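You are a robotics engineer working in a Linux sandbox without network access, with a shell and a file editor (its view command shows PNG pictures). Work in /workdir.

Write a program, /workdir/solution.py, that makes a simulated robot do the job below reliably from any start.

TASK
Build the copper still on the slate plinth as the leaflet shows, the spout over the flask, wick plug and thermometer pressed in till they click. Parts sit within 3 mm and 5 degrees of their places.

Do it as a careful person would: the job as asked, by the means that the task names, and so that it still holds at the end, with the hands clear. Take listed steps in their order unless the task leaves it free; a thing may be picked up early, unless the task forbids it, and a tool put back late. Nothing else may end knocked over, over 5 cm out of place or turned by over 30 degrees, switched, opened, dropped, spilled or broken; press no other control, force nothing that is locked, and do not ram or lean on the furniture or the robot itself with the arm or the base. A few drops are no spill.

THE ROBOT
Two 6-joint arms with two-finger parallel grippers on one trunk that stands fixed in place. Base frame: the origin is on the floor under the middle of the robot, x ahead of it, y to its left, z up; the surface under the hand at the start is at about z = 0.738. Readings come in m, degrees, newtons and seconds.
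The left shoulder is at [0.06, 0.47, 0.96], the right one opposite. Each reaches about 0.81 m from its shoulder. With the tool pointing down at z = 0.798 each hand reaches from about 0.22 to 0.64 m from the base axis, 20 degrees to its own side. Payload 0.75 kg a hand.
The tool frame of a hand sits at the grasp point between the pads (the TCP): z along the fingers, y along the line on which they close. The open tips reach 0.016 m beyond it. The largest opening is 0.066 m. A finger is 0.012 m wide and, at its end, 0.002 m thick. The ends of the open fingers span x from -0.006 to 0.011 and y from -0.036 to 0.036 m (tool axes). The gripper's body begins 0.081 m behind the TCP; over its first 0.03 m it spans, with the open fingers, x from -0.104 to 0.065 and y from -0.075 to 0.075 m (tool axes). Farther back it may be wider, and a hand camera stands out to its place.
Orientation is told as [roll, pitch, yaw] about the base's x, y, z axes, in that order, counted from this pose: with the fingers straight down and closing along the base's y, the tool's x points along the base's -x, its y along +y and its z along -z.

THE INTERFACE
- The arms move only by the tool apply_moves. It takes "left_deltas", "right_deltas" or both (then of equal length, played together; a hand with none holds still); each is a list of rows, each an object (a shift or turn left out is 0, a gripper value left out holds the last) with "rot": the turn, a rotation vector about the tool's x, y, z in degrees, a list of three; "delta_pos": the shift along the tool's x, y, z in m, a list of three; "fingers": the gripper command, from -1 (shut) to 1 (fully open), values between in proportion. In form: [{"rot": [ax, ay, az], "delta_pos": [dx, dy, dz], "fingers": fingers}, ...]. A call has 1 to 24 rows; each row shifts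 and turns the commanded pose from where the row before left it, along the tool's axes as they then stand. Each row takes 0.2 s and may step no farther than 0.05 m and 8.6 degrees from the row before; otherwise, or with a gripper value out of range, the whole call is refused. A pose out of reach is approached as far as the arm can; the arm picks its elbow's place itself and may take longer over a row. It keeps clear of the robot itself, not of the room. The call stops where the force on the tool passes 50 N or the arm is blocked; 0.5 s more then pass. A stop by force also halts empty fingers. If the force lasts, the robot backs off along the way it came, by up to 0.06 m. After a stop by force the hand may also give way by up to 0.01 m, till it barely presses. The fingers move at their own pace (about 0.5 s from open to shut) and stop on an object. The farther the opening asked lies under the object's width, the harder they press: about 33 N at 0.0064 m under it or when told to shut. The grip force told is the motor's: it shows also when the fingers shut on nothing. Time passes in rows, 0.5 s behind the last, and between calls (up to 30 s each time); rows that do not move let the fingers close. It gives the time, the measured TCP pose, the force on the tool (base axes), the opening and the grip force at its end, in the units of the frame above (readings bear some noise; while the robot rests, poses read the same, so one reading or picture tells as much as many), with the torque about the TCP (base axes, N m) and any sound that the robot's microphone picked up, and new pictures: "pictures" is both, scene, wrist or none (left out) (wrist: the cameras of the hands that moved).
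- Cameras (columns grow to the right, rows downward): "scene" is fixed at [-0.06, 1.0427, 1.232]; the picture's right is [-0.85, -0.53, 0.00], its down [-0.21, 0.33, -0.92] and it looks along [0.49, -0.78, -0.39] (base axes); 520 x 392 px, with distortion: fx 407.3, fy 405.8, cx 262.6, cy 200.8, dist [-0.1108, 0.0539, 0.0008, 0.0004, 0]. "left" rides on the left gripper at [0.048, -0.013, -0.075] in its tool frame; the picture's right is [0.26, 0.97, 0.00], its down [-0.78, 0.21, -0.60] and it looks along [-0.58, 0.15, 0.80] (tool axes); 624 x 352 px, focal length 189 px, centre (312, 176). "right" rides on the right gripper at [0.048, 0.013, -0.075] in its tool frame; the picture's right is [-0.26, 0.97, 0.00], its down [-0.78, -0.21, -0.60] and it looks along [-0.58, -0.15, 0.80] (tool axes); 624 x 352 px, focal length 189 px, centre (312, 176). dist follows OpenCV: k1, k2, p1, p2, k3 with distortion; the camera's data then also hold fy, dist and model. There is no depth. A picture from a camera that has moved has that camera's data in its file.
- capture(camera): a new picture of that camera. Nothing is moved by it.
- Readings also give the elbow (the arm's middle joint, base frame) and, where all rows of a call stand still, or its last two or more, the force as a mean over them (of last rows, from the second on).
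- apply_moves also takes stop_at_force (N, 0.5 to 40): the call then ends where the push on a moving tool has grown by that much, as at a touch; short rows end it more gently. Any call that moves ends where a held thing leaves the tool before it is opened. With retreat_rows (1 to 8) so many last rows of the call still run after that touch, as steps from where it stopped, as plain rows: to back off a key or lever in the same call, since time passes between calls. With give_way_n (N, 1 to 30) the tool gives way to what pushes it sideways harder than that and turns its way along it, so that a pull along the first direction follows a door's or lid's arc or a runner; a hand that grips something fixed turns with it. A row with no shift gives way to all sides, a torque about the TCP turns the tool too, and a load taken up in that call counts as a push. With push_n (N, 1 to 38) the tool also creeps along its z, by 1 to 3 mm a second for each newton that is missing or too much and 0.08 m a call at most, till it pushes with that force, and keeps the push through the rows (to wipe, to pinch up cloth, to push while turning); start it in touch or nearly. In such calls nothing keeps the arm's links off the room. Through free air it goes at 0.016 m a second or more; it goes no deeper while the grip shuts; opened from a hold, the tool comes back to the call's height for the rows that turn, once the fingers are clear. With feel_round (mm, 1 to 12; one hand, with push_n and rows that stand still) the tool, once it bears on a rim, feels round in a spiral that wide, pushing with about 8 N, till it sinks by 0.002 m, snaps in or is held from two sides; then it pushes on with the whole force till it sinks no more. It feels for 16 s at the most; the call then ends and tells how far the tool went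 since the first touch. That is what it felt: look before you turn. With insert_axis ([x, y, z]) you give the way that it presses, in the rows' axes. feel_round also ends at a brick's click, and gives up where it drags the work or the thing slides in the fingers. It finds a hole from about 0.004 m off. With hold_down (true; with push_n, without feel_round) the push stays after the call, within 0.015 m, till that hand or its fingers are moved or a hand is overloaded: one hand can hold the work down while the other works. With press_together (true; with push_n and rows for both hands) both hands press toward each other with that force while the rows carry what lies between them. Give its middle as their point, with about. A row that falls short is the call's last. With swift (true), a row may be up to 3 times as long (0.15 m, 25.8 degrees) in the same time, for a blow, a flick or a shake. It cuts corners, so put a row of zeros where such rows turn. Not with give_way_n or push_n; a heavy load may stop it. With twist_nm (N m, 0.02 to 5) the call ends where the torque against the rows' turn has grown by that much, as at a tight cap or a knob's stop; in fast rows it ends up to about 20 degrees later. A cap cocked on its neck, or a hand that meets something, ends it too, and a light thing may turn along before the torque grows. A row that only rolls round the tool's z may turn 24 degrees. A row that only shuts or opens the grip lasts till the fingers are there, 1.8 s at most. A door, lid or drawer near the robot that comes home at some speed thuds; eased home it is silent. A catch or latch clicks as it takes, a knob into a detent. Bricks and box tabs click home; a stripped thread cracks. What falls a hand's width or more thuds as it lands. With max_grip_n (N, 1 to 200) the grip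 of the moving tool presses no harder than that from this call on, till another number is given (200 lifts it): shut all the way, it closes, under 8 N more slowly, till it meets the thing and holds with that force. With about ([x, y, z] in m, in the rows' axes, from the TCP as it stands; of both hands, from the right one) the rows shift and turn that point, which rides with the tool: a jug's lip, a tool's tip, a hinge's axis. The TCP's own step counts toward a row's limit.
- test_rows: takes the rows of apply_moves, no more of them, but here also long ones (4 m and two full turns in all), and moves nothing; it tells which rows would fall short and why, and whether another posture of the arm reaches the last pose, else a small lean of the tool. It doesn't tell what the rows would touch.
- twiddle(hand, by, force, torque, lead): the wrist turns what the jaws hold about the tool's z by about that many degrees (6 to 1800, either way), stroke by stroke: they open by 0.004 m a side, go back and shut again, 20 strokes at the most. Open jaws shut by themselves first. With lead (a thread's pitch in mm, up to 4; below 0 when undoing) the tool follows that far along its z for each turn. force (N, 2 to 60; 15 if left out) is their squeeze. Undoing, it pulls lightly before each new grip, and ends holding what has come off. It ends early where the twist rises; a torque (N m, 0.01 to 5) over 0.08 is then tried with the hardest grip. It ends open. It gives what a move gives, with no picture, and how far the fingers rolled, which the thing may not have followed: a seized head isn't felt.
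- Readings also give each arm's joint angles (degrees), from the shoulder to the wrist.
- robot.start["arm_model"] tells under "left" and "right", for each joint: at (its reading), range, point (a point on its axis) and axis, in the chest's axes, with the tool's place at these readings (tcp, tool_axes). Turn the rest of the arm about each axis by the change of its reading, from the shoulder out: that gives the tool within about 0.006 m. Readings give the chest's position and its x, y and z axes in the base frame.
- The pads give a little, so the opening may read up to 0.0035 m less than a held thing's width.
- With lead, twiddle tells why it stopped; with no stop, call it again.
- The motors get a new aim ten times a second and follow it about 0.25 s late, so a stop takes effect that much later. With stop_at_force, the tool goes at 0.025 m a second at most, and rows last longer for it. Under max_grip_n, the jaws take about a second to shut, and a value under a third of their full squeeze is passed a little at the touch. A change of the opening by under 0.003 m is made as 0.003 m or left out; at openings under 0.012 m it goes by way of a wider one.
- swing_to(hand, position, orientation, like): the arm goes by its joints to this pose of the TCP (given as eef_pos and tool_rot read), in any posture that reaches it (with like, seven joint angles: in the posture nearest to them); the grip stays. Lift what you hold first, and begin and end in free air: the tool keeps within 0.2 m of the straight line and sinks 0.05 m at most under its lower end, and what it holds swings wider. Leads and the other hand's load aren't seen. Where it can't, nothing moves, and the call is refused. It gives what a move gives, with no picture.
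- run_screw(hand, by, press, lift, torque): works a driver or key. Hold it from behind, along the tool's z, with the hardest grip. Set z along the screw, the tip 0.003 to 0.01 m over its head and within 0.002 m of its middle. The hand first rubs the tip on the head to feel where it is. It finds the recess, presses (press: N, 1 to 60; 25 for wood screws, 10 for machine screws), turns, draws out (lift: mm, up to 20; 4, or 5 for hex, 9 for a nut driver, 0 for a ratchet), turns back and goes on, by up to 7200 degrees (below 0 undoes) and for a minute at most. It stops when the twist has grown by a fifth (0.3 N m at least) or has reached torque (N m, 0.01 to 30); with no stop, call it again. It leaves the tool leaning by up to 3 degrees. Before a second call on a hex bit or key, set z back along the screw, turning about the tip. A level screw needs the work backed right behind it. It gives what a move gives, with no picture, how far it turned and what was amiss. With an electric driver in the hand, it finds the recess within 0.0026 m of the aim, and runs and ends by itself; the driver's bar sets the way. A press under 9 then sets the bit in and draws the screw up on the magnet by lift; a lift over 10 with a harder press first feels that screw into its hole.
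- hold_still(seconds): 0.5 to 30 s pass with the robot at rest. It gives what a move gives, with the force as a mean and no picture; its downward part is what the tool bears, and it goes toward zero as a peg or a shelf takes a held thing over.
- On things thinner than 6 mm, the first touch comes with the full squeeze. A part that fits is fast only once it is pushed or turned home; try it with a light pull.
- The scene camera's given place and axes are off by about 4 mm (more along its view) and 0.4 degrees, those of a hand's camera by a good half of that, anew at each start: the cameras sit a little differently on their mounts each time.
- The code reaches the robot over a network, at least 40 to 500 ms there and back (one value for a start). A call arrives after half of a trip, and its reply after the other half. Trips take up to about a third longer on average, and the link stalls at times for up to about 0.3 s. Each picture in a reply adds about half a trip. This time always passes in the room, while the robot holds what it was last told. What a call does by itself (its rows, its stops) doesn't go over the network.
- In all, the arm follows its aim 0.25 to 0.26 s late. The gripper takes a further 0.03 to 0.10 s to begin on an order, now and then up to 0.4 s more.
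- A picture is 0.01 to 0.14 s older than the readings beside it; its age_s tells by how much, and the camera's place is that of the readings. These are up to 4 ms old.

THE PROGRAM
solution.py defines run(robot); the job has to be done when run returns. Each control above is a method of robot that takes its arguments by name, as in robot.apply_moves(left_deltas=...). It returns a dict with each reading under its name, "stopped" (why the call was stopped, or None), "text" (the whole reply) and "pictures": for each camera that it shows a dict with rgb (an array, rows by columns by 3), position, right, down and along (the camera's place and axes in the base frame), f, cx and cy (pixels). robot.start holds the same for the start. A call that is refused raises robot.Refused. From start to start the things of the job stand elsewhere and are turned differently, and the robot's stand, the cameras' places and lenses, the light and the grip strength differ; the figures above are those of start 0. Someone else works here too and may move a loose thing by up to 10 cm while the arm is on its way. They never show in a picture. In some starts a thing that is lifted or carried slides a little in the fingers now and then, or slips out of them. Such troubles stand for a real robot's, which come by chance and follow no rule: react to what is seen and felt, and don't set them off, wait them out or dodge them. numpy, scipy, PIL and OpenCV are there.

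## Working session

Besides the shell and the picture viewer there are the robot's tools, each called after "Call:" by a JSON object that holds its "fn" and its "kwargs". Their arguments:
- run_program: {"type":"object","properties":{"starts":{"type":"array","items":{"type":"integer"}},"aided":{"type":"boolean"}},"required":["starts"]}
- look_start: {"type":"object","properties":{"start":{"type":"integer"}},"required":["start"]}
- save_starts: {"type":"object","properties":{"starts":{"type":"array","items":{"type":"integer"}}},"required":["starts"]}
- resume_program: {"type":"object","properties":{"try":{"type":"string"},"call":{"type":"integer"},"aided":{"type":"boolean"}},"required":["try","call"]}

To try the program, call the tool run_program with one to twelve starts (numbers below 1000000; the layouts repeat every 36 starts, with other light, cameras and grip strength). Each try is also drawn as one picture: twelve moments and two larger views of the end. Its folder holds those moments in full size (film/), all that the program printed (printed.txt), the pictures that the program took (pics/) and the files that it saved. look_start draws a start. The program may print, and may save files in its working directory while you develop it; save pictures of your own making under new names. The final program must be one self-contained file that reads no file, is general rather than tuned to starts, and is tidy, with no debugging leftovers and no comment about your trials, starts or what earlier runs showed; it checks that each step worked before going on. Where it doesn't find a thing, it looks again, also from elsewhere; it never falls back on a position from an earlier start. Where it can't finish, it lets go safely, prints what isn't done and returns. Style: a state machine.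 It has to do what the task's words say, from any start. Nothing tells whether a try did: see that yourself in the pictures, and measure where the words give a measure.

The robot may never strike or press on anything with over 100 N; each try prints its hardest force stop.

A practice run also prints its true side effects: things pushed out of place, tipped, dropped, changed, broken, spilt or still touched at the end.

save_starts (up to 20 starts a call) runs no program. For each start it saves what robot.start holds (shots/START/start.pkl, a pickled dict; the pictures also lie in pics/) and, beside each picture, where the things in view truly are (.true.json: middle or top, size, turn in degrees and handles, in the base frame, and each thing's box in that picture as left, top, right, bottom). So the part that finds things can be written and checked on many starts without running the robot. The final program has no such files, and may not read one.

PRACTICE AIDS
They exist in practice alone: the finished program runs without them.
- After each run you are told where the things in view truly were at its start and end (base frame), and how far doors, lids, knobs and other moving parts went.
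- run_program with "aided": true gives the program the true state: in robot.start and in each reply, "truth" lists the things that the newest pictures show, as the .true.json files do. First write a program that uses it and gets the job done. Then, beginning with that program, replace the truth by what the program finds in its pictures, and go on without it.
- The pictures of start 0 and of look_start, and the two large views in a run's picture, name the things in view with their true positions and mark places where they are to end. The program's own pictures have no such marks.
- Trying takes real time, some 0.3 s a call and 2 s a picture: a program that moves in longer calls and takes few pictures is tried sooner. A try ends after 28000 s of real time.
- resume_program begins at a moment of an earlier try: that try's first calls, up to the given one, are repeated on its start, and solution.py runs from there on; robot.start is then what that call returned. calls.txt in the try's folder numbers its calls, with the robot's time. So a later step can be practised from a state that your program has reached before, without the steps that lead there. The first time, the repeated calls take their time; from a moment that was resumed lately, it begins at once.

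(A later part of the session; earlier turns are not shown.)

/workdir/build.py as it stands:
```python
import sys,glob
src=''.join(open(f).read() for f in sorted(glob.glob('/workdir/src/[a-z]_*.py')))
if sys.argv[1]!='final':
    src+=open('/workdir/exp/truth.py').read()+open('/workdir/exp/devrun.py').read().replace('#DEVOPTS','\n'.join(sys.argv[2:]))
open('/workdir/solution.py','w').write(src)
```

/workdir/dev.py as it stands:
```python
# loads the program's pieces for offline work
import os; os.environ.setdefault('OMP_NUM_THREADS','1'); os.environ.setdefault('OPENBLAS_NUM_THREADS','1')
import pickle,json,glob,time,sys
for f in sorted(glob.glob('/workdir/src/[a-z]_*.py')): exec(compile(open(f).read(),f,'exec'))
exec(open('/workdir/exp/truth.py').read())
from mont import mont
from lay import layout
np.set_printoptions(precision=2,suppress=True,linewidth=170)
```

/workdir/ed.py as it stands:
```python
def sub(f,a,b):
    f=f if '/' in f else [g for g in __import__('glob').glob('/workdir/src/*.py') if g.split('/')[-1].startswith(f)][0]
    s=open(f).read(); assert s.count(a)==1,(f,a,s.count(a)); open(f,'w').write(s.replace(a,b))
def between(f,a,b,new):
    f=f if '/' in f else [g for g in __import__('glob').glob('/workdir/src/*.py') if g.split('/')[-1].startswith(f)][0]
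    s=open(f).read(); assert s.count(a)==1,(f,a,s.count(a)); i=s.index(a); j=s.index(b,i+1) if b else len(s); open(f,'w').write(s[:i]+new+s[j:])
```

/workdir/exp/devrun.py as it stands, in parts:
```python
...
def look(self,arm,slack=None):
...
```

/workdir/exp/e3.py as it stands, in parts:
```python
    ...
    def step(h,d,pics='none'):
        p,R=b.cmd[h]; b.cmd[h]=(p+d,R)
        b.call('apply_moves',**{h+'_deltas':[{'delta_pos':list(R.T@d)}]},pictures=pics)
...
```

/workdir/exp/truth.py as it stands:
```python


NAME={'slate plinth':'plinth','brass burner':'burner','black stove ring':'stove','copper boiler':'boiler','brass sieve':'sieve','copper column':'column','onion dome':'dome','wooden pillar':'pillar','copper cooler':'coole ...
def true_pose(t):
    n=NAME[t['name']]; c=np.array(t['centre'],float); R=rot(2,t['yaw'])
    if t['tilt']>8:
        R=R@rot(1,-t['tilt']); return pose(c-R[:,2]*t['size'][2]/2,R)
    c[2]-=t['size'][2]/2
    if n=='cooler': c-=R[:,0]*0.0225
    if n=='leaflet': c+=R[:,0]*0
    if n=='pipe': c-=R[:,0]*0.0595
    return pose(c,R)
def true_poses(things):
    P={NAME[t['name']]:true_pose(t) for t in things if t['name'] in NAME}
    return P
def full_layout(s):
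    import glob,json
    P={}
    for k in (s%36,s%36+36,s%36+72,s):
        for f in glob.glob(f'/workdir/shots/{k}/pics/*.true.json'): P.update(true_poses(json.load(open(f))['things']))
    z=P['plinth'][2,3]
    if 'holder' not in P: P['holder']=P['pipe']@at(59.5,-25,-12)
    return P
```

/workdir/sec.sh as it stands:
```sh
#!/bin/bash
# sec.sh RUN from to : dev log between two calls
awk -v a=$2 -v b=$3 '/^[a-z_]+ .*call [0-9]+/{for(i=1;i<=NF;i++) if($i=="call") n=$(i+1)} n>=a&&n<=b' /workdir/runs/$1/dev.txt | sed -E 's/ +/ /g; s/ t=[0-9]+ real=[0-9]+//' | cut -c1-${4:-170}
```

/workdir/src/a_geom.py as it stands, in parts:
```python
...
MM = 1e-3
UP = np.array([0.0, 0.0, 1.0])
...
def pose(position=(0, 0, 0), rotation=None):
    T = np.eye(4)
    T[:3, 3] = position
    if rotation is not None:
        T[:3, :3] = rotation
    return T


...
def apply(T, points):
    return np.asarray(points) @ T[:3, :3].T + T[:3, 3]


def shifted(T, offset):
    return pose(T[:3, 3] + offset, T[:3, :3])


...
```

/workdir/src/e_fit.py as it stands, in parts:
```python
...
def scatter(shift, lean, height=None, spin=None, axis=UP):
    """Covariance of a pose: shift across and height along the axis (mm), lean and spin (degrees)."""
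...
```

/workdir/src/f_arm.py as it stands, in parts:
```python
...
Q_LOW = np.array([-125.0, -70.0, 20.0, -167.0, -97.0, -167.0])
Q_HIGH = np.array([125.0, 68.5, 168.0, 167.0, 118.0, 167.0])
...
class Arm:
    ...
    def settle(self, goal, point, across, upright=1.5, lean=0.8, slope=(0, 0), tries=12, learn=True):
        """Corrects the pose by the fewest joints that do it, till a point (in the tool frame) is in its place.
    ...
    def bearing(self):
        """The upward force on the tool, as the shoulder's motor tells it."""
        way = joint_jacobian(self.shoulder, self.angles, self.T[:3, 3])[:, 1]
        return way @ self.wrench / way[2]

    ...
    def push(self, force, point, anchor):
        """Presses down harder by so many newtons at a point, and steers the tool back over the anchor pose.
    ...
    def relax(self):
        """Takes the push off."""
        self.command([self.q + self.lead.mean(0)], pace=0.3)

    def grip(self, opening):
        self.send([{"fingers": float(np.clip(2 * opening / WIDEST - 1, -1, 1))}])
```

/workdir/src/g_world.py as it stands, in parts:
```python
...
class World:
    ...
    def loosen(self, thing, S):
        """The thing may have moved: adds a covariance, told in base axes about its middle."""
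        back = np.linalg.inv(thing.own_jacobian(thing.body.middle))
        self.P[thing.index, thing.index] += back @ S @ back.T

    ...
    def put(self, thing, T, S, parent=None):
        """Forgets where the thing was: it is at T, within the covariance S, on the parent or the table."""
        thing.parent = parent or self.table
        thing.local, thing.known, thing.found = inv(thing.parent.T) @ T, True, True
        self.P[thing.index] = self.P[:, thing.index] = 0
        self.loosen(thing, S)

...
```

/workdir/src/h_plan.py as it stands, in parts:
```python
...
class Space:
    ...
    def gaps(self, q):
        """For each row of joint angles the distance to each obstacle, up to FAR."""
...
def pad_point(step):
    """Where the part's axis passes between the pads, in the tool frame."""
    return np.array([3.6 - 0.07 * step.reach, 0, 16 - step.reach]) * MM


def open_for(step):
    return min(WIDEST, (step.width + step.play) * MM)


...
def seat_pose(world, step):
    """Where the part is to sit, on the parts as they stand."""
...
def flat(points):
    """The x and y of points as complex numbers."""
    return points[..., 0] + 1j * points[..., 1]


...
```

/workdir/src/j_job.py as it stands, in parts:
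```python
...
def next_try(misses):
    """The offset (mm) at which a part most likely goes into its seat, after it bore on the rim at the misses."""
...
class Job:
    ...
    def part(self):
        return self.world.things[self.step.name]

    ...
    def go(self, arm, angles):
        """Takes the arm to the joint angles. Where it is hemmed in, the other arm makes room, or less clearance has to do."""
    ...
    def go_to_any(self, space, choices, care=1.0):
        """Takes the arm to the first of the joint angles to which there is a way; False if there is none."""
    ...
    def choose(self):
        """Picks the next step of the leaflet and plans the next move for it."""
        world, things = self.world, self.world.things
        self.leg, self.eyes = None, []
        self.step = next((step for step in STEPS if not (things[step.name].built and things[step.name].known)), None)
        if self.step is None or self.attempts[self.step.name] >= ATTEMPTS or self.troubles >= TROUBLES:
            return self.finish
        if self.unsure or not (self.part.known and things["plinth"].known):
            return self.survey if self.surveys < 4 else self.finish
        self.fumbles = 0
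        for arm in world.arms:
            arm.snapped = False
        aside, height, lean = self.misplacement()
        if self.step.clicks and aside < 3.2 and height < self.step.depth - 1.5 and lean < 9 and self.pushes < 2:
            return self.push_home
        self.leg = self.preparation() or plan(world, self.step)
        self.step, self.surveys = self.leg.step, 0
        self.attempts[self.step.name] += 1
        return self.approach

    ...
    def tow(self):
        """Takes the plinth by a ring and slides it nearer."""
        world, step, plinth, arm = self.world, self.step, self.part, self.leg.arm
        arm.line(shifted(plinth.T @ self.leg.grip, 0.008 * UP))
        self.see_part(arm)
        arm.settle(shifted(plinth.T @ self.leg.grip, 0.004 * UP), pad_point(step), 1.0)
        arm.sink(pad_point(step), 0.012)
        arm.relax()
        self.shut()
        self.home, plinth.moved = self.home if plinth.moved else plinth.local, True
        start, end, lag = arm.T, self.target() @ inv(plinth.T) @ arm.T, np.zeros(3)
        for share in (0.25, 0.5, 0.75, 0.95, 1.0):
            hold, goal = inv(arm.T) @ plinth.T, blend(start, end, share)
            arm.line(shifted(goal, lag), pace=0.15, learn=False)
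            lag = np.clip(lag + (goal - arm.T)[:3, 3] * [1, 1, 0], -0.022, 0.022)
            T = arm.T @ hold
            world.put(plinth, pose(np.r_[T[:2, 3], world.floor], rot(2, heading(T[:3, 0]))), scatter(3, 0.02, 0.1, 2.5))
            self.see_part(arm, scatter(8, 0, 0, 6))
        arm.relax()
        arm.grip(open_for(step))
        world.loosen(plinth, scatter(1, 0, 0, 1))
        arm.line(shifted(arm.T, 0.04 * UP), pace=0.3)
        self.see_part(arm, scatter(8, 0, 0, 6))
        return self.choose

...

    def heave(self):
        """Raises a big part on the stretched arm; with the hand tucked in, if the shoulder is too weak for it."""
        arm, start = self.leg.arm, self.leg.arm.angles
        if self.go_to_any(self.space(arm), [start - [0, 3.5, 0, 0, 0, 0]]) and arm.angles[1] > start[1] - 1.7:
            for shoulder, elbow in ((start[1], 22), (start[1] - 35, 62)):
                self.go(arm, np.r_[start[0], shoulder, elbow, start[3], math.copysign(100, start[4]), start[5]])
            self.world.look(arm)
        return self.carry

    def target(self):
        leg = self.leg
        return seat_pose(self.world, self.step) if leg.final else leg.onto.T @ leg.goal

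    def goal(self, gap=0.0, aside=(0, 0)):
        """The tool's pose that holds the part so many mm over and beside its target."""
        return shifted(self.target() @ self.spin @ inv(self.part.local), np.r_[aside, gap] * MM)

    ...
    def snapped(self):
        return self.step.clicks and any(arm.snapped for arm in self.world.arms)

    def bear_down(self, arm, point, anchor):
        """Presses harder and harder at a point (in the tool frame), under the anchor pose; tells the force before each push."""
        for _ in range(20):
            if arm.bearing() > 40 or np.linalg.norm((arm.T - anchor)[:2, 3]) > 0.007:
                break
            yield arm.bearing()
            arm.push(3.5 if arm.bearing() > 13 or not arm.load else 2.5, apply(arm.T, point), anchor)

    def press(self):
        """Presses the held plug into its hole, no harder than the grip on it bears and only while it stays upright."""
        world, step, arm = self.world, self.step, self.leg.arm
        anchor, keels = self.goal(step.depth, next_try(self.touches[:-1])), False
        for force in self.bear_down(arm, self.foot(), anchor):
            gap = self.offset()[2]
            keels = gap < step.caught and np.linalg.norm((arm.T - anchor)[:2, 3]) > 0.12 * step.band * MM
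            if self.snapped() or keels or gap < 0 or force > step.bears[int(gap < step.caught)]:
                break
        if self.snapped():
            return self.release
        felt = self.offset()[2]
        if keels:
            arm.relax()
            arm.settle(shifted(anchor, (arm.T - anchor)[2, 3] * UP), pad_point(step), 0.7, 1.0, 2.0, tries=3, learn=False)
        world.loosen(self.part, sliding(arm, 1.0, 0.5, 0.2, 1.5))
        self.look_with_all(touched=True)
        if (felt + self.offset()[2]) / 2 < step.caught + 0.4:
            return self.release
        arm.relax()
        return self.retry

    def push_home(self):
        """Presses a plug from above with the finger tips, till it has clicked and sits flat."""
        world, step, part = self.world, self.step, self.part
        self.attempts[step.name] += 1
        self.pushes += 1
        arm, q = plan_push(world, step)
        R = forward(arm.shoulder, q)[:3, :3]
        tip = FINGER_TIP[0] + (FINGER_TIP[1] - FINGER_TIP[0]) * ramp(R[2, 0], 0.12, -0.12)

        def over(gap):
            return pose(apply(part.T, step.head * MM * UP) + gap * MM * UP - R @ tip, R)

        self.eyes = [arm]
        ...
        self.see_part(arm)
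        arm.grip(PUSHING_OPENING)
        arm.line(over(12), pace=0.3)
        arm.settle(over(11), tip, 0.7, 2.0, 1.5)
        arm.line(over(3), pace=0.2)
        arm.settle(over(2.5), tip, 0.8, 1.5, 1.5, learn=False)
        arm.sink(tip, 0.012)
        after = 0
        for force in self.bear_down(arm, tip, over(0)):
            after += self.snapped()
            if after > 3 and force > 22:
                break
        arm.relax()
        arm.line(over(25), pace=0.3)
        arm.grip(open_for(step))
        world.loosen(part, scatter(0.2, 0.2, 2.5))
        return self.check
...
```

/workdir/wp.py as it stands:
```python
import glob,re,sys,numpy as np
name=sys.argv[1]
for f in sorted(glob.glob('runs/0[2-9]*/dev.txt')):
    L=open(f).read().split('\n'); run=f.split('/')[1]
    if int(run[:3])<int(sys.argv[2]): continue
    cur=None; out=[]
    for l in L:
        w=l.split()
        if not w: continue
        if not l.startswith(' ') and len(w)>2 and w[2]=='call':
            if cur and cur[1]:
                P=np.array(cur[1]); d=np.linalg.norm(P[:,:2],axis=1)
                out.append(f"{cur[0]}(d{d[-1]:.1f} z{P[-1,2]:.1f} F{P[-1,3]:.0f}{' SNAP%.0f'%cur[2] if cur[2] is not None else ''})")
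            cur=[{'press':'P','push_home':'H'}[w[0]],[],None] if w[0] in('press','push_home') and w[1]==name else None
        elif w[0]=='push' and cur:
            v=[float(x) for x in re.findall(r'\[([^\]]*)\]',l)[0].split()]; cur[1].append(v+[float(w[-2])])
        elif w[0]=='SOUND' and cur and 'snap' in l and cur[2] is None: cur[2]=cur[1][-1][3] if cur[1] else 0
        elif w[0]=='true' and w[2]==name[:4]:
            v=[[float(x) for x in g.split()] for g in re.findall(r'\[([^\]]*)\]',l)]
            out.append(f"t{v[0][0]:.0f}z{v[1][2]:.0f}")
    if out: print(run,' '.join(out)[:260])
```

Call:
{"fn": "resume_program", "kwargs": {"try": "049_start213", "call": 280, "aided": true}}

```text
start 213: the program ran to its end; ended at 1030 s after 398 calls; force stops 2, the hardest at 55 N; side effects: none; picture: runs/050_start213/film.png
truly, at the start (base frame, m): slate plinth middle [0.519, -0.099, 0.75], turned -85.0 degrees; brass burner middle [0.408, 0.125, 0.75], turned 70.0 degrees; black stove ring middle [0.379, -0.161, 0.765], turned -96.0 degrees; copper boiler middle [0.502, 0.29, 0.776], turned -104.0 degrees; brass sieve middle [0.327, -0.04, 0.754], turned -70.0 degrees; copper column middle [0.539, 0.164, 0.761], turned -19.0 degrees; onion dome middle [0.353, 0.249, 0.768], turned 105.0 degrees; wooden pillar middle [0.387, -0.539, 0.777], turned 52.0 degrees; copper cooler middle [0.348, -0.269, 0.778], turned 75.0 degrees; cooling coil middle [0.663, -0.35, 0.783], turned 144.0 degrees; receiving flask middle [0.339, -0.46, 0.767], turned 94.0 degrees; swan neck pipe middle [0.547, -0.394, 0.789], turned -106.0 degrees; wick plug middle [0.626, -0.208, 0.746], turned -107.0 degrees; round thermometer middle [0.296, -0.384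, 0.75], turned 179.0 degrees; knurled spindle middle [0.492, 0.419, 0.787], turned -93.0 degrees; black hand wheel middle [0.407, 0.431, 0.752], turned -93.0 degrees
truly, at the end (base frame, m): slate plinth middle [0.519, -0.099, 0.75], turned -85.0 degrees; brass burner middle [0.512, -0.014, 0.77], turned -4.0 degrees; black stove ring middle [0.379, -0.161, 0.765], turned -96.0 degrees; copper boiler middle [0.502, 0.29, 0.776], turned -104.0 degrees; brass sieve middle [0.327, -0.04, 0.754], turned -70.0 degrees; copper column middle [0.539, 0.164, 0.761], turned -19.0 degrees; onion dome middle [0.353, 0.249, 0.768], turned 105.0 degrees; wooden pillar middle [0.523, -0.134, 0.797], turned 101.0 degrees; copper cooler middle [0.348, -0.269, 0.778], turned 75.0 degrees; cooling coil middle [0.663, -0.35, 0.783], turned 144.0 degrees; receiving flask middle [0.529, -0.206, 0.787], turned 122.0 degrees; swan neck pipe middle [0.547, -0.394, 0.789], turned -106.0 degrees; wick plug middle [0.512, -0.014, 0.789], turned 167.0 degrees; round thermometer middle [0.296, -0.384, 0.75], turned 179.0 degrees; black hand wheel middle [0.407, 0.431, 0.752], turned -93.0 degrees; black thumb nut middle [0.412, 0.509, 0.753], turned -93.0 degrees
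Not in place: stove, boiler, sieve, column, dome, cooler, coil, pipe, thermometer
VERDICT stove 197.7 z-20.5 t0 y-0; boiler 304.5 z-70.5 t0 y-0; sieve 186.4 z-130.0 t0 y0; column 180.4 z-140.5 t0 y0; dome 307.4 z-180.5 t0 y-0; cooler 238.7 z-94.2 t0 y160; coil 258.0 z-105.2 t0 y-0; pipe 326.6 z-178.5 t0 y-21; thermometer 427.9 z-259.5 t0 y-0;
```

```bash
cd /workdir && python wp.py wick 50; ./ds.sh 050_start213 | cut -c1-900;  ./sec.sh 050_start213 280 325 200 | grep -v travel
```

```text
050_start213 P(d3.1 z-0.1 F17) t10z4 P(d2.9 z-1.6 F16) t11z4 H(d2.0 z-1.4 F40) P(d2.4 z2.3 F15) t10z4 H(d3.8 z-3.7 F27 SNAP18) t0z0
== 050_start213
stray wick [ 1.5 -0.1 1.6] 11 t10 s4.4z4 p3.8 e0.4 | wick@298Rc3 <TROUBLE 326 align the burner is not where it was> put_@326 <TROUBLE 341 set_down the right arm fell short (stopped in row 2 (right> put_@341 surv@357 stray burner [-4.4 -1.9 -4.7] 10 | burn@402Rc2 | wick@456Rc2 stray wick [-0.9 -0.6 4.3] 7 t11 s4.1z4 p3.8 e0.3 push@510 <TROUBLE 536 push_home the right arm fell short (stopped in row 1 (righ> surv@539 stray wick [-2.7 -1.6 6.6] 9 no-wick insp@585 stray wick [-0.7 -0.1 4.8] 13 | wick@591Lc3 stray wick [ 0. -1. 1.2] 7 t10 s3.4z4 p2.6 e0.9 push@650 snap667 stray wick [0.4 1.5 0.3] 7 | stov@675Rc3 <Not in place: stove, boiler, sieve, column, dome, cooler, coil, pipe, > <VERDICT stove 197.7 z-20.5 t0 y-0; boiler 304.5 z-70.5 t0 y-0; sieve 186.4 z-130.0 t0 y0; column 180.4 z-140.5 t0 y0; dome 307.4 z-180.5 t0 y-0; cooler 238.7 z-94.2 t0 y1>
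press wick call 280
 push 281 at [ 0.3 -0.8 5.5] F 8.3 8.5
 push 282 at [ 0.5 -1. 4.8] F 13.0 12.7
 push 283 at [ 0.3 -0.9 4.5] F 12.7 11.2
 push 284 at [-0.5 -0.8 3.6] F 14.0 12.1
 push 285 at [-3.1 -0.3 -0.1] F 16.7 14.2
 settle 3x [ 1.8 0.9 -0.2] [-0.1 -0.6 1. ]
 look 290 l 0.3s burn(0.55,126,10) wick(0.45,57,6) wick(0.61,61,4) | err vs burn [ 1.9 -1.2 -2.3] tilt 0.1/[9]
 look 291 r 0.1s burn(0.53,75,2) | err vs burn [ 1.5 -1.2 -2.1] tilt 0.1/[9]
release wick call 291
check wick call 294
 look 295 l 0.1s burn(0.61,163,1) wick(0.35,108,4) | err vs burn [ 4. -1.9 -3.4] tilt 0.3/[10]
 look 296 r 0.1s burn(0.54,90,0) wick(0.32,61,5) | err vs burn [ 3.9 -1.9 -2.6] tilt 0.5/[10]
 stray wick [ 1.5 -0.1 1.6] 11
 true seat wick [10] [-2.3 -3.8 4.2] pl [-1.6 -3.5 3.7] est [-0.2 0.3 1.8]
 look 297 l 0.1s burn(0.62,159,1) wick(0.62,102,0) | err vs burn [ 5.3 -2. -0.7] tilt 11.4/[10]
 look 298 r 0.1s burn(0.54,97,0) wick(0.53,67,0) | err vs burn [ 4.9 -2. -0.5] tilt 11.1/[10]
choose wick call 298
approach wick call 298 right onto=burner risk=0 cost=2.6 q=[ 45. 50. 65. 1. 37. -24.]
 look 304 r 0.2s burn(0.67,179,0) wick(0.65,104,0) wick(0.65,107,0) | err vs plin [ 5.5 -1.3 0. ] tilt 11.3/[10]
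poise wick call 304
 look 306 r 0.1s burn(0.64,181,1) wick(0.73,109,0) | err vs plin [ 5.6 -1.3 0. ] tilt 11.4/[10]
 settle 3x [ 0.5 0.6 -0.8] [-0.2 -0.3 0. ]
 look 310 r 0.1s burn(0.68,173,0) wick(0.74,106,0) | err vs plin [ 5.6 -1.3 0. ] tilt 11.3/[10]
grasp wick call 310
 settle 2x [ 1.1 0.5 -0.2] [-0.1 -0.4 -0.4]
lift wick call 314
 look 316 r 0.1s burn(0.3,214,2) wick(0.62,71,0) wick(0.63,72,0) | err vs plin [ 4.9 -0.6 -0.2] tilt 10.0/[9]
carry wick call 316
 look 318 r 0.1s burn(0.16,256,0) wick(0.62,71,0) wick(0.65,71,0) | err vs burn [ 3.8 -1.1 30.1] tilt 0.5/[1]
align wick call 318
 look 321 l 0.2s burn(0.13,140,0) | err vs burn [ 3.9 -1.2 30.1] tilt 0.5/[1]
 settle 2x [-0.8 -0.1 -0.2] [ 0.1 0. -0.1]
 look 325 r 0.2s burn(0.15,240,1) wick(0.65,72,0) wick(0.63,75,0) | err vs burn [ 2.3 0.8 12.4] tilt 0.3/[1]
 look 326 l 0.2s burn(0.18,141,1) | err vs burn [ 2.3 0.8 12.3] tilt 0.3/[1]
TROUBLE 326 align the burner is not where it was
```

```bash
cd /workdir && cat ov.py | head -30; python ov.py 050_start213 wick 45 5 290 291 297 298 304 310; grep -n "true seat wick" runs/050_start213/dev.txt; ./sec.sh 050_start213 490 510 200 | grep -v travel;  ./sec.sh 050_start213 630 675 200 | grep -v travel
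```

```text
from dev import *
def pic(l): return dict(l['pic'],rgb=cv2.imdecode(l['pic']['rgb'],1))
def looks(run): return [pickle.load(open(f,'rb')) for f in sorted(glob.glob(sorted(glob.glob(f'/workdir/runs/{run}')+glob.glob(f'/workdir/runs/{run}_*'))[0]+'/looks/*.pkl'))]
def mkview(l):
    v=View(pic(l),l['camera']); c=cv2.imdecode(l['clear'],0)
    v.clear=np.minimum(cv2.distanceTransform(c,cv2.DIST_L2,3),99); v.ridges*= (v.clear>3)[...,None].astype(np.int16)
    return v
def bodies(l): return [Body(n,SHAPES[n],T) for n,T in l['bodies'].items()]
def crop(v,point,half=50,k=5,bs=(),gamma=.7,dots=True):
    uv=v.pixels(apply(inv(v.camera),point)); x,y=np.round(uv).astype(int)
    pad=cv2.copyMakeBorder(v.rgb,400,400,400,400,cv2.BORDER_CONSTANT)
    x=int(np.clip(x,-300,900)); y=int(np.clip(y,-300,650))
    im=pad[y+400-half:y+400+half,x+400-half:x+400+half]
    im=cv2.resize((255*(im[:,:,::-1]/255.)**gamma).astype(np.uint8),None,fx=k,fy=k,interpolation=cv2.INTER_CUBIC)
    if dots:
      for b in bs:
        e=Edges(v,b,[o for o in bs if o is not b]); s=e.support(v)
        for (a,c),q in zip((e.uv-[x-half,y-half]+.5)*k-.5,s): cv2.circle(im,(int(round(a)),int(round(c))),1 if k>3 else 0,(255,255,0) if q>.4 else (255,0,255),-1)
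    return im[::-1,::-1].copy()
def label(im,t):
    cv2.putText(im,str(t),(3,14),0,.5,(0,255,255)); return im
if __name__=='__main__':
    run,name,half,k=sys.argv[1],sys.argv[2],int(sys.argv[3]),int(sys.argv[4]); ns=[int(a) for a in sys.argv[5:] if a.isdigit()]
    L=looks(run); ims=[]
    for l in L:
        if l['n'] in ns:
            v=mkview(l); bs=bodies(l); p=[b for b in bs if b.name==name][0].middle
            if 'both' in sys.argv: ims.append(label(crop(v,p,half,k,bs,dots=False),l['n']))
            ims.append(label(crop(v,p,half,k,bs,dots='raw' not in sys.argv),l['n']))
    mont(ims,max(1,1600//(2*half*k)),'v/o.png')
15:   true seat wick [10] [-2.3 -3.8  4.2] pl [-1.6 -3.5  3.7] est [-0.2  0.3  1.8]
172:   true seat wick [11] [-0.6 -4.1  4.2] pl [-0.9 -3.7  3.7] est [-0.3  0.1  0. ]
281:   true seat wick [10] [-2.7 -2.   4.2] pl [-2.  -1.6  3.7] est [-0.8  0.3  3.5]
305:   true seat wick [0] [0. 0. 0.] pl [-0.3  0.4 -0.5] est [ 0.4  0.7 -1.3]
press wick call 492
 push 493 at [1. 0.1 4.1] F 7.5 7.5
 push 494 at [ 0.8 -0.2 4. ] F 10.3 10.1
 push 495 at [ 0.8 -0.2 3.9] F 14.9 13.2
 push 496 at [-0.9 -0.7 1.6] F 15.2 13.2
 push 497 at [-2.7 -1.1 -1.6] F 15.7 14.3
 settle 3x [ 1.7 0.1 -0.6] [-0.4 -0.6 -0.2]
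 look 502 r 0.2s burn(0.64,110,3) wick(0.48,69,7) wick(0.76,67,5) | err vs burn [ 6.1 -0.4 -1.5] tilt 11.9/[10]
 look 503 l 0.2s burn(0.46,79,1) | err vs burn [ 6. -0.3 -1.6] tilt 11.9/[9]
release wick call 503
check wick call 506
 look 507 r 0.1s burn(0.59,157,1) wick(0.38,100,7) | err vs burn [ 3.9 -0.4 -4.6] tilt 0.6/[11]
 look 508 l 0.2s burn(0.57,86,2) wick(0.21,62,0) | err vs burn [ 3.9 -0.4 -4.6] tilt 0.7/[11]
 stray wick [-0.9 -0.6 4.3] 7
 true seat wick [11] [-0.6 -4.1 4.2] pl [-0.9 -3.7 3.7] est [-0.3 0.1 0. ]
 look 509 r 0.1s burn(0.64,144,1) wick(0.54,117,0) | err vs burn [ 2.7 -1.1 0.1] tilt 7.9/[11]
 look 510 l 0.2s burn(0.58,104,2) wick(0.31,62,1) | err vs burn [ 3.4 -1.1 -0.6] tilt 8.2/[11]
choose wick call 510
push_home wick call 510
 look 514 r 0.1s burn(0.67,156,1) wick(0.55,111,0) | err vs burn [ 3.3 -1.3 -0.6] tilt 8.1/[11]
 settle 2x [ 0.2 -0.6 1.9] [-0.2 0.1 0.1]
 settle 0x [-0.2 -0.1 -1.1] [-0.1 0.1 -0. ]
 sink 523 True 4.2,1.5,5.5(F1.3) 4.0,1.2,2.9(o0.02 F1.3) 4.1,1.4,2.4(o0.26 F3.3) 4.3,1.3,2.4(o0.41 F4.6) 4.3,1.4,2.3(o0.64 F7.3)
 push 524 at [0.5 0. 0.2] F 11.6 13.4
 push 525 at [ 0.4 -0.1 0.1] F 12.6 13.6
 push 526 at [ 0.4 -0.1 0. ] F 17.4 17.3
 push 527 at [ 0. -0.5 -0.1] F 19.8 20.4
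 push 528 at [ 0.1 -0.5 -0.2] F 24.9 23.7
 push 529 at [-2.2 -1.3 -0.8] F 26.2 27.8
 push 530 at [-2.5 -1.3 -0.9] F 26.0 27.8
 push 531 at [-2.5 -1.2 -1. ] F 27.5 30.9
 push 532 at [-2.3 -1. -1.1] F 30.6 34.5
 push 533 at [-2.2 -0.9 -1.1] F 33.0 38.2
 push 534 at [-1.9 -0.8 -1.3] F 37.5 42.9
 push 535 at [-1.9 -0.7 -1.4] F 39.7 45.2
 STOPPED 536 stopped in row 1 (right hand): the force on the tool passed its limit at 55 N (the readings are from after the stop); the commanded pose is now the measured one []
TROUBLE 536 push_home the right arm fell short (stopped in row 1 (right hand): the force on the tool passed its limit at 55 N (the readings are from after the stop); the commanded pose is now the meas
press wick call 632
 push 633 at [-0.2 -0.9 6.7] F 6.5 5.7
 push 634 at [ 0.2 -0.7 5.5] F 11.7 10.3
 push 635 at [-0. -0.5 5.4] F 13.3 11.0
 push 636 at [-0.2 -0.3 5.2] F 14.6 12.6
 push 637 at [-1.4 2. 2.3] F 15.0 13.1
 settle 3x [ 0.5 -1.2 0. ] [-0.2 -0.1 0.1]
 look 642 l 0.1s burn(0.74,97,3) wick(0.65,72,10) wick(0.76,75,1) | err vs burn [ 2. -1.7 -2.8] tilt 3.7/[10]
 look 643 r 0.2s burn(0.61,125,1) wick(0.65,32,2) wick(0.46,50,9) | err vs burn [ 2. -1.6 -1.5] tilt 4.1/[10]
release wick call 643
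check wick call 646
 look 647 l 0.1s burn(0.67,125,2) wick(0.61,100,9) | err vs burn [ 2.1 -2.1 -3.4] tilt 0.9/[10]
 look 648 r 0.1s burn(0.68,118,2) wick(0.37,73,5) | err vs burn [ 2.1 -2.1 -0.7] tilt 1.1/[10]
 stray wick [ 0. -1. 1.2] 7
 true seat wick [10] [-2.7 -2. 4.2] pl [-2. -1.6 3.7] est [-0.8 0.3 3.5]
 look 649 l 0.1s burn(0.68,120,3) wick(0.72,101,0) | err vs burn [ 2. -3. 0.6] tilt 8.3/[10]
 look 650 r 0.1s burn(0.67,133,1) wick(0.54,77,0) | err vs burn [ 2. -3.1 0.1] tilt 8.4/[10]
choose wick call 650
push_home wick call 650
 look 654 r 0.1s burn(0.66,192,1) wick(0.73,105,1) | err vs burn [ 2.1 -3. 0.2] tilt 8.8/[10]
 settle 0x [ 0.1 -0.5 -1.5] [ 0.1 -0.1 -0.6]
 settle 0x [-0.3 -0.1 -1.1] [-0. 0. -0.2]
 sink 661 True 1.0,4.2,5.4(F1.2) 1.6,4.4,4.5(o0.28 F1.9) 1.4,4.1,4.0(o0.51 F1.4) 1.8,4.3,3.8(o0.69 F3.1) 2.9,4.6,3.3(o0.52 F4.8)
 push 662 at [2.6 0.5 1.1] F 14.4 12.9
 push 663 at [2.2 0.2 1.1] F 15.1 12.9
 push 664 at [ 1.7 -0.9 0.8] F 16.5 13.9
 push 665 at [ 0.5 -6. -2.1] F 16.4 16.0
 push 666 at [ 0.6 -6. -2.5] F 17.5 18.5
 SOUND 667 ['heard: snap']
 push 667 at [ 1. -5. -3.] F 19.0 20.5
 push 668 at [ 1. -3.8 -3.5] F 22.9 24.3
 push 669 at [ 1.4 -3.6 -3.6] F 24.8 28.3
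 push 670 at [ 1.9 -3.3 -3.7] F 27.2 31.2
check wick call 673
 look 674 r 0.1s burn(0.56,190,2) wick(0.48,110,21) | err vs burn [ 0.3 -0.6 -1.2] tilt 7.6/[0]
 stray wick [0.4 1.5 0.3] 7
 true seat wick [0] [0. 0. 0.] pl [-0.3 0.4 -0.5] est [ 0.4 0.7 -1.3]
 look 675 r 0.1s burn(0.6,181,1) wick(0.58,91,0) | err vs burn [ 0.9 1. -1.1] tilt 1.3/[0]
choose wick call 675
approach stove call 675 right onto=plinth risk=0 cost=3.4 q=[ 56. 41. 86. -28. 70. -49.]
Not in place: stove, boiler, sieve, column, dome, cooler, coil, pipe, thermometer
VERDICT stove 197.7 z-20.5 t0 y-0; boiler 304.5 z-70.5 t0 y-0; sieve 186.4 z-130.0 t0 y0; column 180.4 z-140.5 t0 y0; dome 307.4 z-180.5 t0 y-0; cooler 238.7 z-94.2 t0 y160; coil 258.0 z-105.2 t0 y-0;
```

View /workdir/v/o.png

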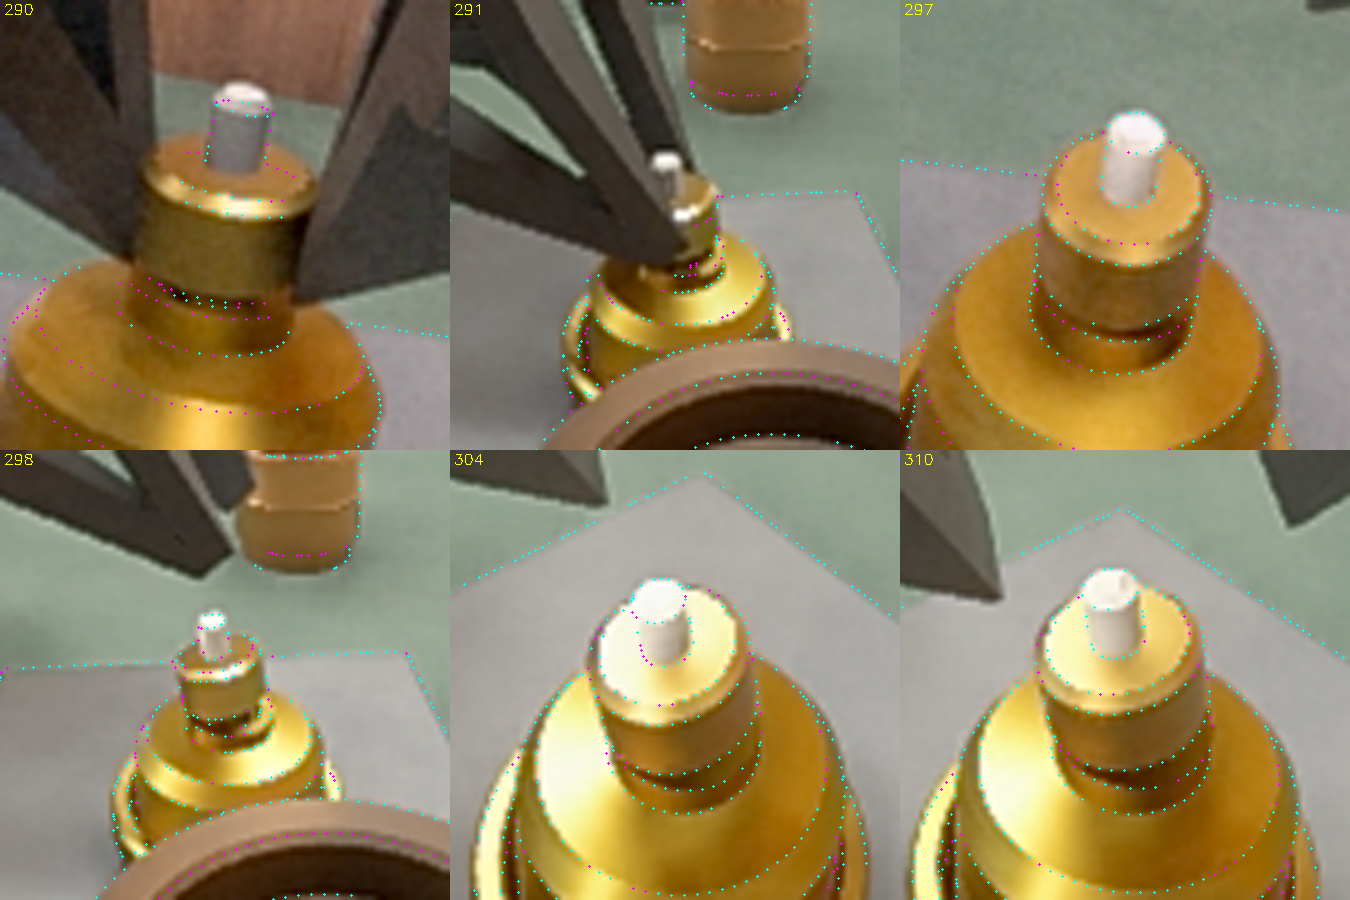

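```bash
cd /workdir && cat > e.py <<'E'
from ed import *
sub('j_','''lean < 9 and self.pushes < 2:''','''lean < 16 and self.pushes < 3:''')
sub('j_','''        anchor, keels = self.goal(step.depth, next_try(self.touches[:-1])), False
''','''        anchor = self.goal(step.depth, next_try(self.touches[:-1]))
''')
sub('j_','''        if keels:
            arm.relax()
            arm.settle(shifted(anchor, (arm.T - anchor)[2, 3] * UP), pad_point(step), 0.7, 1.0, 2.0, tries=3, learn=False)
''','')
sub('j_','''            arm.push(3.5 if arm.bearing() > 13 or not arm.load else 2.5, apply(arm.T, point), anchor)''','''            arm.push(2.0 if arm.load else 3.5, apply(arm.T, point), anchor)''')
sub('j_','''        for _ in range(20):
            if arm.bearing() > 40 or''','''        for _ in range(24):
            if max(arm.bearing(), np.linalg.norm(arm.wrench[:3]) - 2) > 40 or''')
sub('j_','''        """Presses a plug from above with the finger tips, till it has clicked and sits flat."""''','''        """Presses a plug from above with the finger tips, which draw it upright, till it has clicked and sits flat."""''')
sub('j_','''        def over(gap):
            return pose(apply(part.T, step.head * MM * UP) + gap * MM * UP - R @ tip, R)
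''','''        def over(gap, drawn=0.4):
            head = apply(part.T, step.head * MM * UP)
            return pose(head + drawn * (seat_pose(world, step)[:3, 3] - head) * [1, 1, 0] + gap * MM * UP - R @ tip, R)
''')
sub('j_','''self.bear_down(arm, tip, over(0)):''','''self.bear_down(arm, tip, over(0, 1.0)):''')
E
python e.py; python build.py dev "DEV['stop']=('stove','approach')" "DEV['resume']='/workdir/runs/049_start213/ck/ck_296_choose.pkl'"
```

```text
(no output)
```

Call:
{"fn": "resume_program", "kwargs": {"try": "049_start213", "call": 296, "aided": true}}

```text
start 213: the program ran to its end; ended at 572 s after 72 calls; force stops 0; side effects: none; picture: runs/051_start213/film.png
truly, at the start (base frame, m): slate plinth middle [0.519, -0.099, 0.75], turned -85.0 degrees; brass burner middle [0.408, 0.125, 0.75], turned 70.0 degrees; black stove ring middle [0.379, -0.161, 0.765], turned -96.0 degrees; copper boiler middle [0.502, 0.29, 0.776], turned -104.0 degrees; brass sieve middle [0.327, -0.04, 0.754], turned -70.0 degrees; copper column middle [0.539, 0.164, 0.761], turned -19.0 degrees; onion dome middle [0.353, 0.249, 0.768], turned 105.0 degrees; wooden pillar middle [0.387, -0.539, 0.777], turned 52.0 degrees; copper cooler middle [0.348, -0.269, 0.778], turned 75.0 degrees; cooling coil middle [0.663, -0.35, 0.783], turned 144.0 degrees; receiving flask middle [0.339, -0.46, 0.767], turned 94.0 degrees; swan neck pipe middle [0.547, -0.394, 0.789], turned -106.0 degrees; wick plug middle [0.626, -0.208, 0.746], turned -107.0 degrees; round thermometer middle [0.296, -0.384, 0.75], turned 179.0 degrees; knurled spindle middle [0.492, 0.419, 0.787], turned -93.0 degrees; black hand wheel middle [0.407, 0.431, 0.752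], turned -93.0 degrees
truly, at the end (base frame, m): slate plinth middle [0.519, -0.099, 0.75], turned -85.0 degrees; brass burner middle [0.512, -0.014, 0.77], turned 0.0 degrees; black stove ring middle [0.379, -0.161, 0.765], turned -96.0 degrees; copper boiler middle [0.502, 0.29, 0.776], turned -104.0 degrees; brass sieve middle [0.327, -0.04, 0.754], turned -70.0 degrees; copper column middle [0.539, 0.164, 0.761], turned -19.0 degrees; onion dome middle [0.353, 0.249, 0.768], turned 105.0 degrees; wooden pillar middle [0.523, -0.135, 0.797], turned 101.0 degrees; copper cooler middle [0.348, -0.269, 0.778], turned 75.0 degrees; cooling coil middle [0.663, -0.35, 0.783], turned 144.0 degrees; receiving flask middle [0.529, -0.206, 0.787], turned 122.0 degrees; swan neck pipe middle [0.547, -0.394, 0.789], turned -106.0 degrees; wick plug middle [0.512, -0.014, 0.789], turned 154.0 degrees; round thermometer middle [0.296, -0.384, 0.75], turned 179.0 degrees; black hand wheel middle [0.407, 0.431, 0.752], turned -93.0 degrees; black thumb nut middle [0.412, 0.509, 0.753], turned -93.0 degrees
Not in place: stove, boiler, sieve, column, dome, cooler, coil, pipe, thermometer
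VERDICT stove 197.7 z-20.5 t0 y-0; boiler 304.5 z-70.5 t0 y-0; sieve 186.4 z-130.0 t0 y0; column 180.4 z-140.5 t0 y0; dome 307.4 z-180.5 t0 y-0; cooler 238.7 z-94.2 t0 y160; coil 258.0 z-105.2 t0 y-0; pipe 326.6 z-178.5 t0 y-21; thermometer 427.9 z-259.5 t0 y-0;
```

```bash
cd /workdir && python wp.py wick 51; ./ds.sh 051_start213 | cut -c1-500;  ./sec.sh 051_start213 280 330 200 | grep -v travel
```

```text
051_start213 H(d0.5 z-3.4 F30 SNAP17) t0z0 H(d0.5 z-2.5 F25) t0z0 H(d0.6 z-2.9 F24) t0z0
== 051_start213
push@296 snap315 push@322 push@344 | stov@365Rc3 <Not in place: stove, boiler, sieve, column, dome, cooler, coil, pipe, > <VERDICT stove 197.7 z-20.5 t0 y-0; boiler 304.5 z-70.5 t0 y-0; sieve 186.4 z-130.0 t0 y0; column 180.4 z-140.5 t0 y0; dome 307.4 z-180.5 t0 y-0; cooler 238.7 z-94.2 t0 y1>
choose wick call 296
push_home wick call 296
 look 301 r 0.2s burn(0.64,176,0) wick(0.66,115,0) | err vs burn [ 5. -1.1 -0.7] tilt 11.3/[10]
 settle 3x [0.4 0.2 0.6] [ 0.1 -0.5 0.1]
 settle 1x [0.4 0.7 1. ] [ 0.1 -0.1 -0.2]
 sink 310 True 4.6,0.8,3.4(F0.5) 5.4,2.1,3.8(o0.25 F2.3) 5.4,1.1,3.3(o0.50 F4.6)
 push 311 at [-1.2 -0.3 1.2] F 7.7 9.7
 push 312 at [-0.9 -0.2 1. ] F 10.9 12.9
 push 313 at [-0.9 -0.1 0.9] F 15.9 17.3
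 push 314 at [-0.2 0.2 0.6] F 17.1 19.0
 SOUND 315 ['heard: snap']
 push 315 at [ 0.7 0.2 -2.7] F 17.8 16.8
 push 316 at [ 0.7 0.2 -3.1] F 21.1 19.8
 push 317 at [ 0.6 0.1 -3.1] F 22.4 21.4
 push 318 at [ 0.5 -0.1 -3.4] F 29.9 28.9
check wick call 321
 look 322 r 0.1s burn(0.66,164,1) wick(0.5,107,6) | err vs burn [ 0.9 -0.3 3. ] tilt 10.3/[0]
 true seat wick [0] [0. 0. 0.] pl [-0.4 -0.6 -0.5] est [-0.5 0.4 2.9]
push_home wick call 322
 look 324 r 0.1s burn(0.65,168,1) wick(0.52,113,6) | err vs burn [ 0.8 -0.3 2.7] tilt 9.4/[0]
 settle 2x [-0. 0. -0.3] [ 0.2 -0.2 -0. ]
 settle 1x [ 0.2 -0.1 0.1] [ 0. -0.3 0.2]
 sink 334 True 4.7,1.6,4.3(F0.7) 4.2,0.7,0.2(o-0.14 F-1.1) 4.9,1.0,0.2(o0.14 F2.4) 5.3,1.2,-0.0(o0.39 F2.5) 5.3,1.2,-0.1(o0.64 F5.2)
 push 335 at [-1. -0.4 -2.1] F 8.3 8.8
 push 336 at [-0.4 0.5 -2.2] F 12.5 14.0
 push 337 at [-0.3 0.6 -2.3] F 14.8 14.9
 push 338 at [-0.2 0.6 -2.3] F 16.9 17.2
 push 339 at [-0.2 0.6 -2.4] F 19.8 19.6
 push 340 at [-0.2 0.5 -2.5] F 24.8 23.9
```

```bash
cd /workdir && grep -n "def scatter" -A6 src/*.py; cat > e.py <<'E'
from ed import *
sub('j_','''        arm.grip(open_for(step))
        world.loosen(part, scatter(0.2, 0.2, 2.5))
''','''        arm.grip(open_for(step))
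        if self.snapped():
            world.put(part, seat_pose(world, step), scatter(0.2, 0.4), world.things[step.base])
        world.loosen(part, scatter(0.2, 0.2, 2.5))
''')
between('j_','''    def heave(self):''','''    def target(self):''','''    def heave(self):
        """Raises a big part on the stretched arm; with the hand tucked in, if the shoulder is too weak for it."""
        arm, start = self.leg.arm, self.leg.arm.angles
        space = self.space(arm)
        if self.go_to_any(space, [start - [0, 3.5, 0, 0, 0, 0]]) and arm.angles[1] > start[1] - 1.7:
            self.go(arm, np.r_[start[:2], 22, start[3], (Q_HIGH if start[4] > 0 else Q_LOW)[4] + arm.bias[4], start[5]])
            folds = (arm.angles + [waist, 0, elbow, 0, 0, 0] for elbow in (36, 28, 20, 12) for waist in (0, 12, -12, 24, -24))
            self.go_to_any(space, (q for q in folds if space.gaps(np.linspace(arm.angles, q, 25)).min() > 0.012), 0.3)
            self.go(arm, arm.angles - [0, 35, 0, 0, 0, 0])
            self.world.look(arm)
        return self.carry

''')
E
python e.py; python build.py dev "DEV['stop']=('stove','approach')" "DEV['resume']='/workdir/runs/049_start213/ck/ck_280_press.pkl'"
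```

```text
src/e_fit.py:8:def scatter(shift, lean, height=None, spin=None, axis=UP):
src/e_fit.py-9-    """Covariance of a pose: shift across and height along the axis (mm), lean and spin (degrees)."""
src/e_fit.py-10-    along = np.outer(axis, axis)
src/e_fit.py-11-    across = np.eye(3) - along
src/e_fit.py-12-    S = np.zeros((6, 6))
src/e_fit.py-13-    S[:3, :3] = (across * shift ** 2 + along * (shift if height is None else height) ** 2) * MM ** 2
src/e_fit.py-14-    S[3:, 3:] = (across * lean ** 2 + along * (lean if spin is None else spin) ** 2) * math.radians(1) ** 2
```

Call:
{"fn": "resume_program", "kwargs": {"try": "049_start213", "call": 280, "aided": true}}

```text
start 213: the program ran to its end; ended at 524 s after 44 calls; force stops 0; side effects: none; picture: runs/052_start213/film.png
truly, at the start (base frame, m): slate plinth middle [0.519, -0.099, 0.75], turned -85.0 degrees; brass burner middle [0.408, 0.125, 0.75], turned 70.0 degrees; black stove ring middle [0.379, -0.161, 0.765], turned -96.0 degrees; copper boiler middle [0.502, 0.29, 0.776], turned -104.0 degrees; brass sieve middle [0.327, -0.04, 0.754], turned -70.0 degrees; copper column middle [0.539, 0.164, 0.761], turned -19.0 degrees; onion dome middle [0.353, 0.249, 0.768], turned 105.0 degrees; wooden pillar middle [0.387, -0.539, 0.777], turned 52.0 degrees; copper cooler middle [0.348, -0.269, 0.778], turned 75.0 degrees; cooling coil middle [0.663, -0.35, 0.783], turned 144.0 degrees; receiving flask middle [0.339, -0.46, 0.767], turned 94.0 degrees; swan neck pipe middle [0.547, -0.394, 0.789], turned -106.0 degrees; wick plug middle [0.626, -0.208, 0.746], turned -107.0 degrees; round thermometer middle [0.296, -0.384, 0.75], turned 179.0 degrees; knurled spindle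 middle [0.492, 0.419, 0.787], turned -93.0 degrees; black hand wheel middle [0.407, 0.431, 0.752], turned -93.0 degrees
truly, at the end (base frame, m): slate plinth middle [0.519, -0.099, 0.75], turned -85.0 degrees; brass burner middle [0.512, -0.014, 0.77], turned 0.0 degrees; black stove ring middle [0.379, -0.161, 0.765], turned -96.0 degrees; copper boiler middle [0.502, 0.29, 0.776], turned -104.0 degrees; brass sieve middle [0.327, -0.04, 0.754], turned -70.0 degrees; copper column middle [0.539, 0.164, 0.761], turned -19.0 degrees; onion dome middle [0.353, 0.249, 0.768], turned 105.0 degrees; wooden pillar middle [0.523, -0.135, 0.797], turned 101.0 degrees; copper cooler middle [0.348, -0.269, 0.778], turned 75.0 degrees; cooling coil middle [0.663, -0.35, 0.783], turned 144.0 degrees; receiving flask middle [0.529, -0.206, 0.787], turned 122.0 degrees; wick plug middle [0.512, -0.014, 0.789], turned 154.0 degrees; round thermometer middle [0.296, -0.384, 0.75], turned 179.0 degrees; black hand wheel middle [0.407, 0.431, 0.752], turned -93.0 degrees; black thumb nut middle [0.412, 0.509, 0.753], turned -93.0 degrees; pipe holder middle [0.523, -0.387, 0.769], turned -106.0 degrees
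Not in place: stove, boiler, sieve, column, dome, cooler, coil, pipe, thermometer
VERDICT stove 197.7 z-20.5 t0 y-0; boiler 304.5 z-70.5 t0 y-0; sieve 186.4 z-130.0 t0 y0; column 180.4 z-140.5 t0 y0; dome 307.4 z-180.5 t0 y-0; cooler 238.7 z-94.2 t0 y160; coil 258.0 z-105.2 t0 y-0; thermometer 427.9 z-259.5 t0 y-0;
```

```bash
cd /workdir && python wp.py wick 52;  ./sec.sh 052_start213 280 330 200 | grep -E "push|SOUND|true"; python build.py dev "DEV['stop']=('sieve','approach')" "DEV['resume']='/workdir/runs/049_start211/ck/ck_481_heave.pkl'"
```

```text
052_start213 P(d2.3 z1.6 F15) t7z4 H(d0.5 z-3.3 F23 SNAP19) t0z0
 push 281 at [ 0.5 -0.8 5.3] F 9.2 9.6
 push 282 at [ 0.4 -0.7 5.1] F 10.4 9.9
 push 283 at [ 0.1 -0.9 4.5] F 13.0 11.0
 push 284 at [-0.5 -0.5 3.4] F 13.4 12.6
 push 285 at [-1.5 -0.2 2.9] F 13.4 12.9
 push 286 at [-2.3 0.1 1.6] F 15.2 13.7
 true seat wick [7] [-0.1 -1. 4. ] pl [-0.5 -1.6 3.5] est [-0.7 -0.4 2.3]
push_home wick call 295
 push 311 at [-0.1 0.6 1.5] F 9.9 11.2
 push 312 at [0. 0.5 1.3] F 13.8 14.3
 push 313 at [0.2 0.4 0.7] F 19.3 18.8
 SOUND 314 ['heard: snap']
 push 314 at [ 0.3 0.4 -2.2] F 19.0 17.4
 push 315 at [-0.7 -0.4 -2.7] F 19.3 19.2
 push 316 at [-1.1 -1. -2.6] F 20.5 20.4
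 push 317 at [-0.1 -0.5 -3.3] F 23.3 22.7
 true seat wick [0] [0. 0. 0.] pl [-0.3 0.4 -0.5] est [-0.6 -0.2 -0.5]
```

Call:
{"fn": "resume_program", "kwargs": {"try": "049_start211", "call": 481, "aided": true}}

```text
start 211: the program ran to its end; ended at 1004 s after 156 calls; force stops 0; side effects: none; picture: runs/053_start211/film.png
truly, at the start (base frame, m): slate plinth middle [0.461, 0.095, 0.756], turned -86.0 degrees; brass burner middle [0.341, 0.215, 0.756], turned -62.0 degrees; black stove ring middle [0.444, 0.314, 0.771], turned -13.0 degrees; copper boiler middle [0.661, 0.145, 0.782], turned -44.0 degrees; brass sieve middle [0.279, 0.123, 0.76], turned 98.0 degrees; copper column middle [0.444, 0.531, 0.767], turned 52.0 degrees; onion dome middle [0.413, 0.403, 0.774], turned -91.0 degrees; wooden pillar middle [0.484, -0.174, 0.783], turned 131.0 degrees; copper cooler middle [0.309, -0.292, 0.784], turned -169.0 degrees; cooling coil middle [0.343, -0.042, 0.789], turned -113.0 degrees; receiving flask middle [0.53, -0.29, 0.773], turned -108.0 degrees; swan neck pipe middle [0.683, -0.149, 0.795], turned -105.0 degrees; wick plug middle [0.254, -0.089, 0.752], turned 119.0 degrees; round thermometer middle [0.561, 0.093, 0.756], turned 121.0 degrees; knurled spindle middle [0.389, 0.64, 0.793], turned -87.0 degrees; black hand wheel middle [0.304, 0.643, 0.758], turned -87.0 degrees
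truly, at the end (base frame, m): slate plinth middle [0.461, 0.095, 0.756], turned -86.0 degrees; brass burner middle [0.456, 0.179, 0.776], turned -79.0 degrees; black stove ring middle [0.455, 0.18, 0.791], turned -27.0 degrees; copper boiler middle [0.455, 0.18, 0.852], turned 162.0 degrees; brass sieve middle [0.279, 0.123, 0.76], turned 98.0 degrees; copper column middle [0.444, 0.531, 0.767], turned 52.0 degrees; onion dome middle [0.379, 0.458, 0.774], turned -112.0 degrees; wooden pillar middle [0.463, 0.061, 0.803], turned -166.0 degrees; copper cooler middle [0.309, -0.292, 0.784], turned -169.0 degrees; cooling coil middle [0.343, -0.042, 0.789], turned -113.0 degrees; receiving flask middle [0.469, -0.012, 0.793], turned -81.0 degrees; swan neck pipe middle [0.683, -0.149, 0.795], turned -105.0 degrees; round thermometer middle [0.561, 0.093, 0.756], turned 121.0 degrees; leaflet middle [0.684, 0.501, 0.875], turned -85.0 degrees; pipe holder middle [0.659, -0.143, 0.775], turned -105.0 degrees
Not in place: sieve, column, dome, cooler, coil, pipe, thermometer
VERDICT sieve 185.0 z-130.0 t0 y-0; column 351.4 z-140.5 t0 y0; dome 288.4 z-180.5 t0 y-0; cooler 372.1 z-94.2 t0 y-83; coil 157.9 z-105.2 t0 y-0; pipe 364.4 z-178.5 t0 y-19; thermometer 136.9 z-259.5 t0 y-0;
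```

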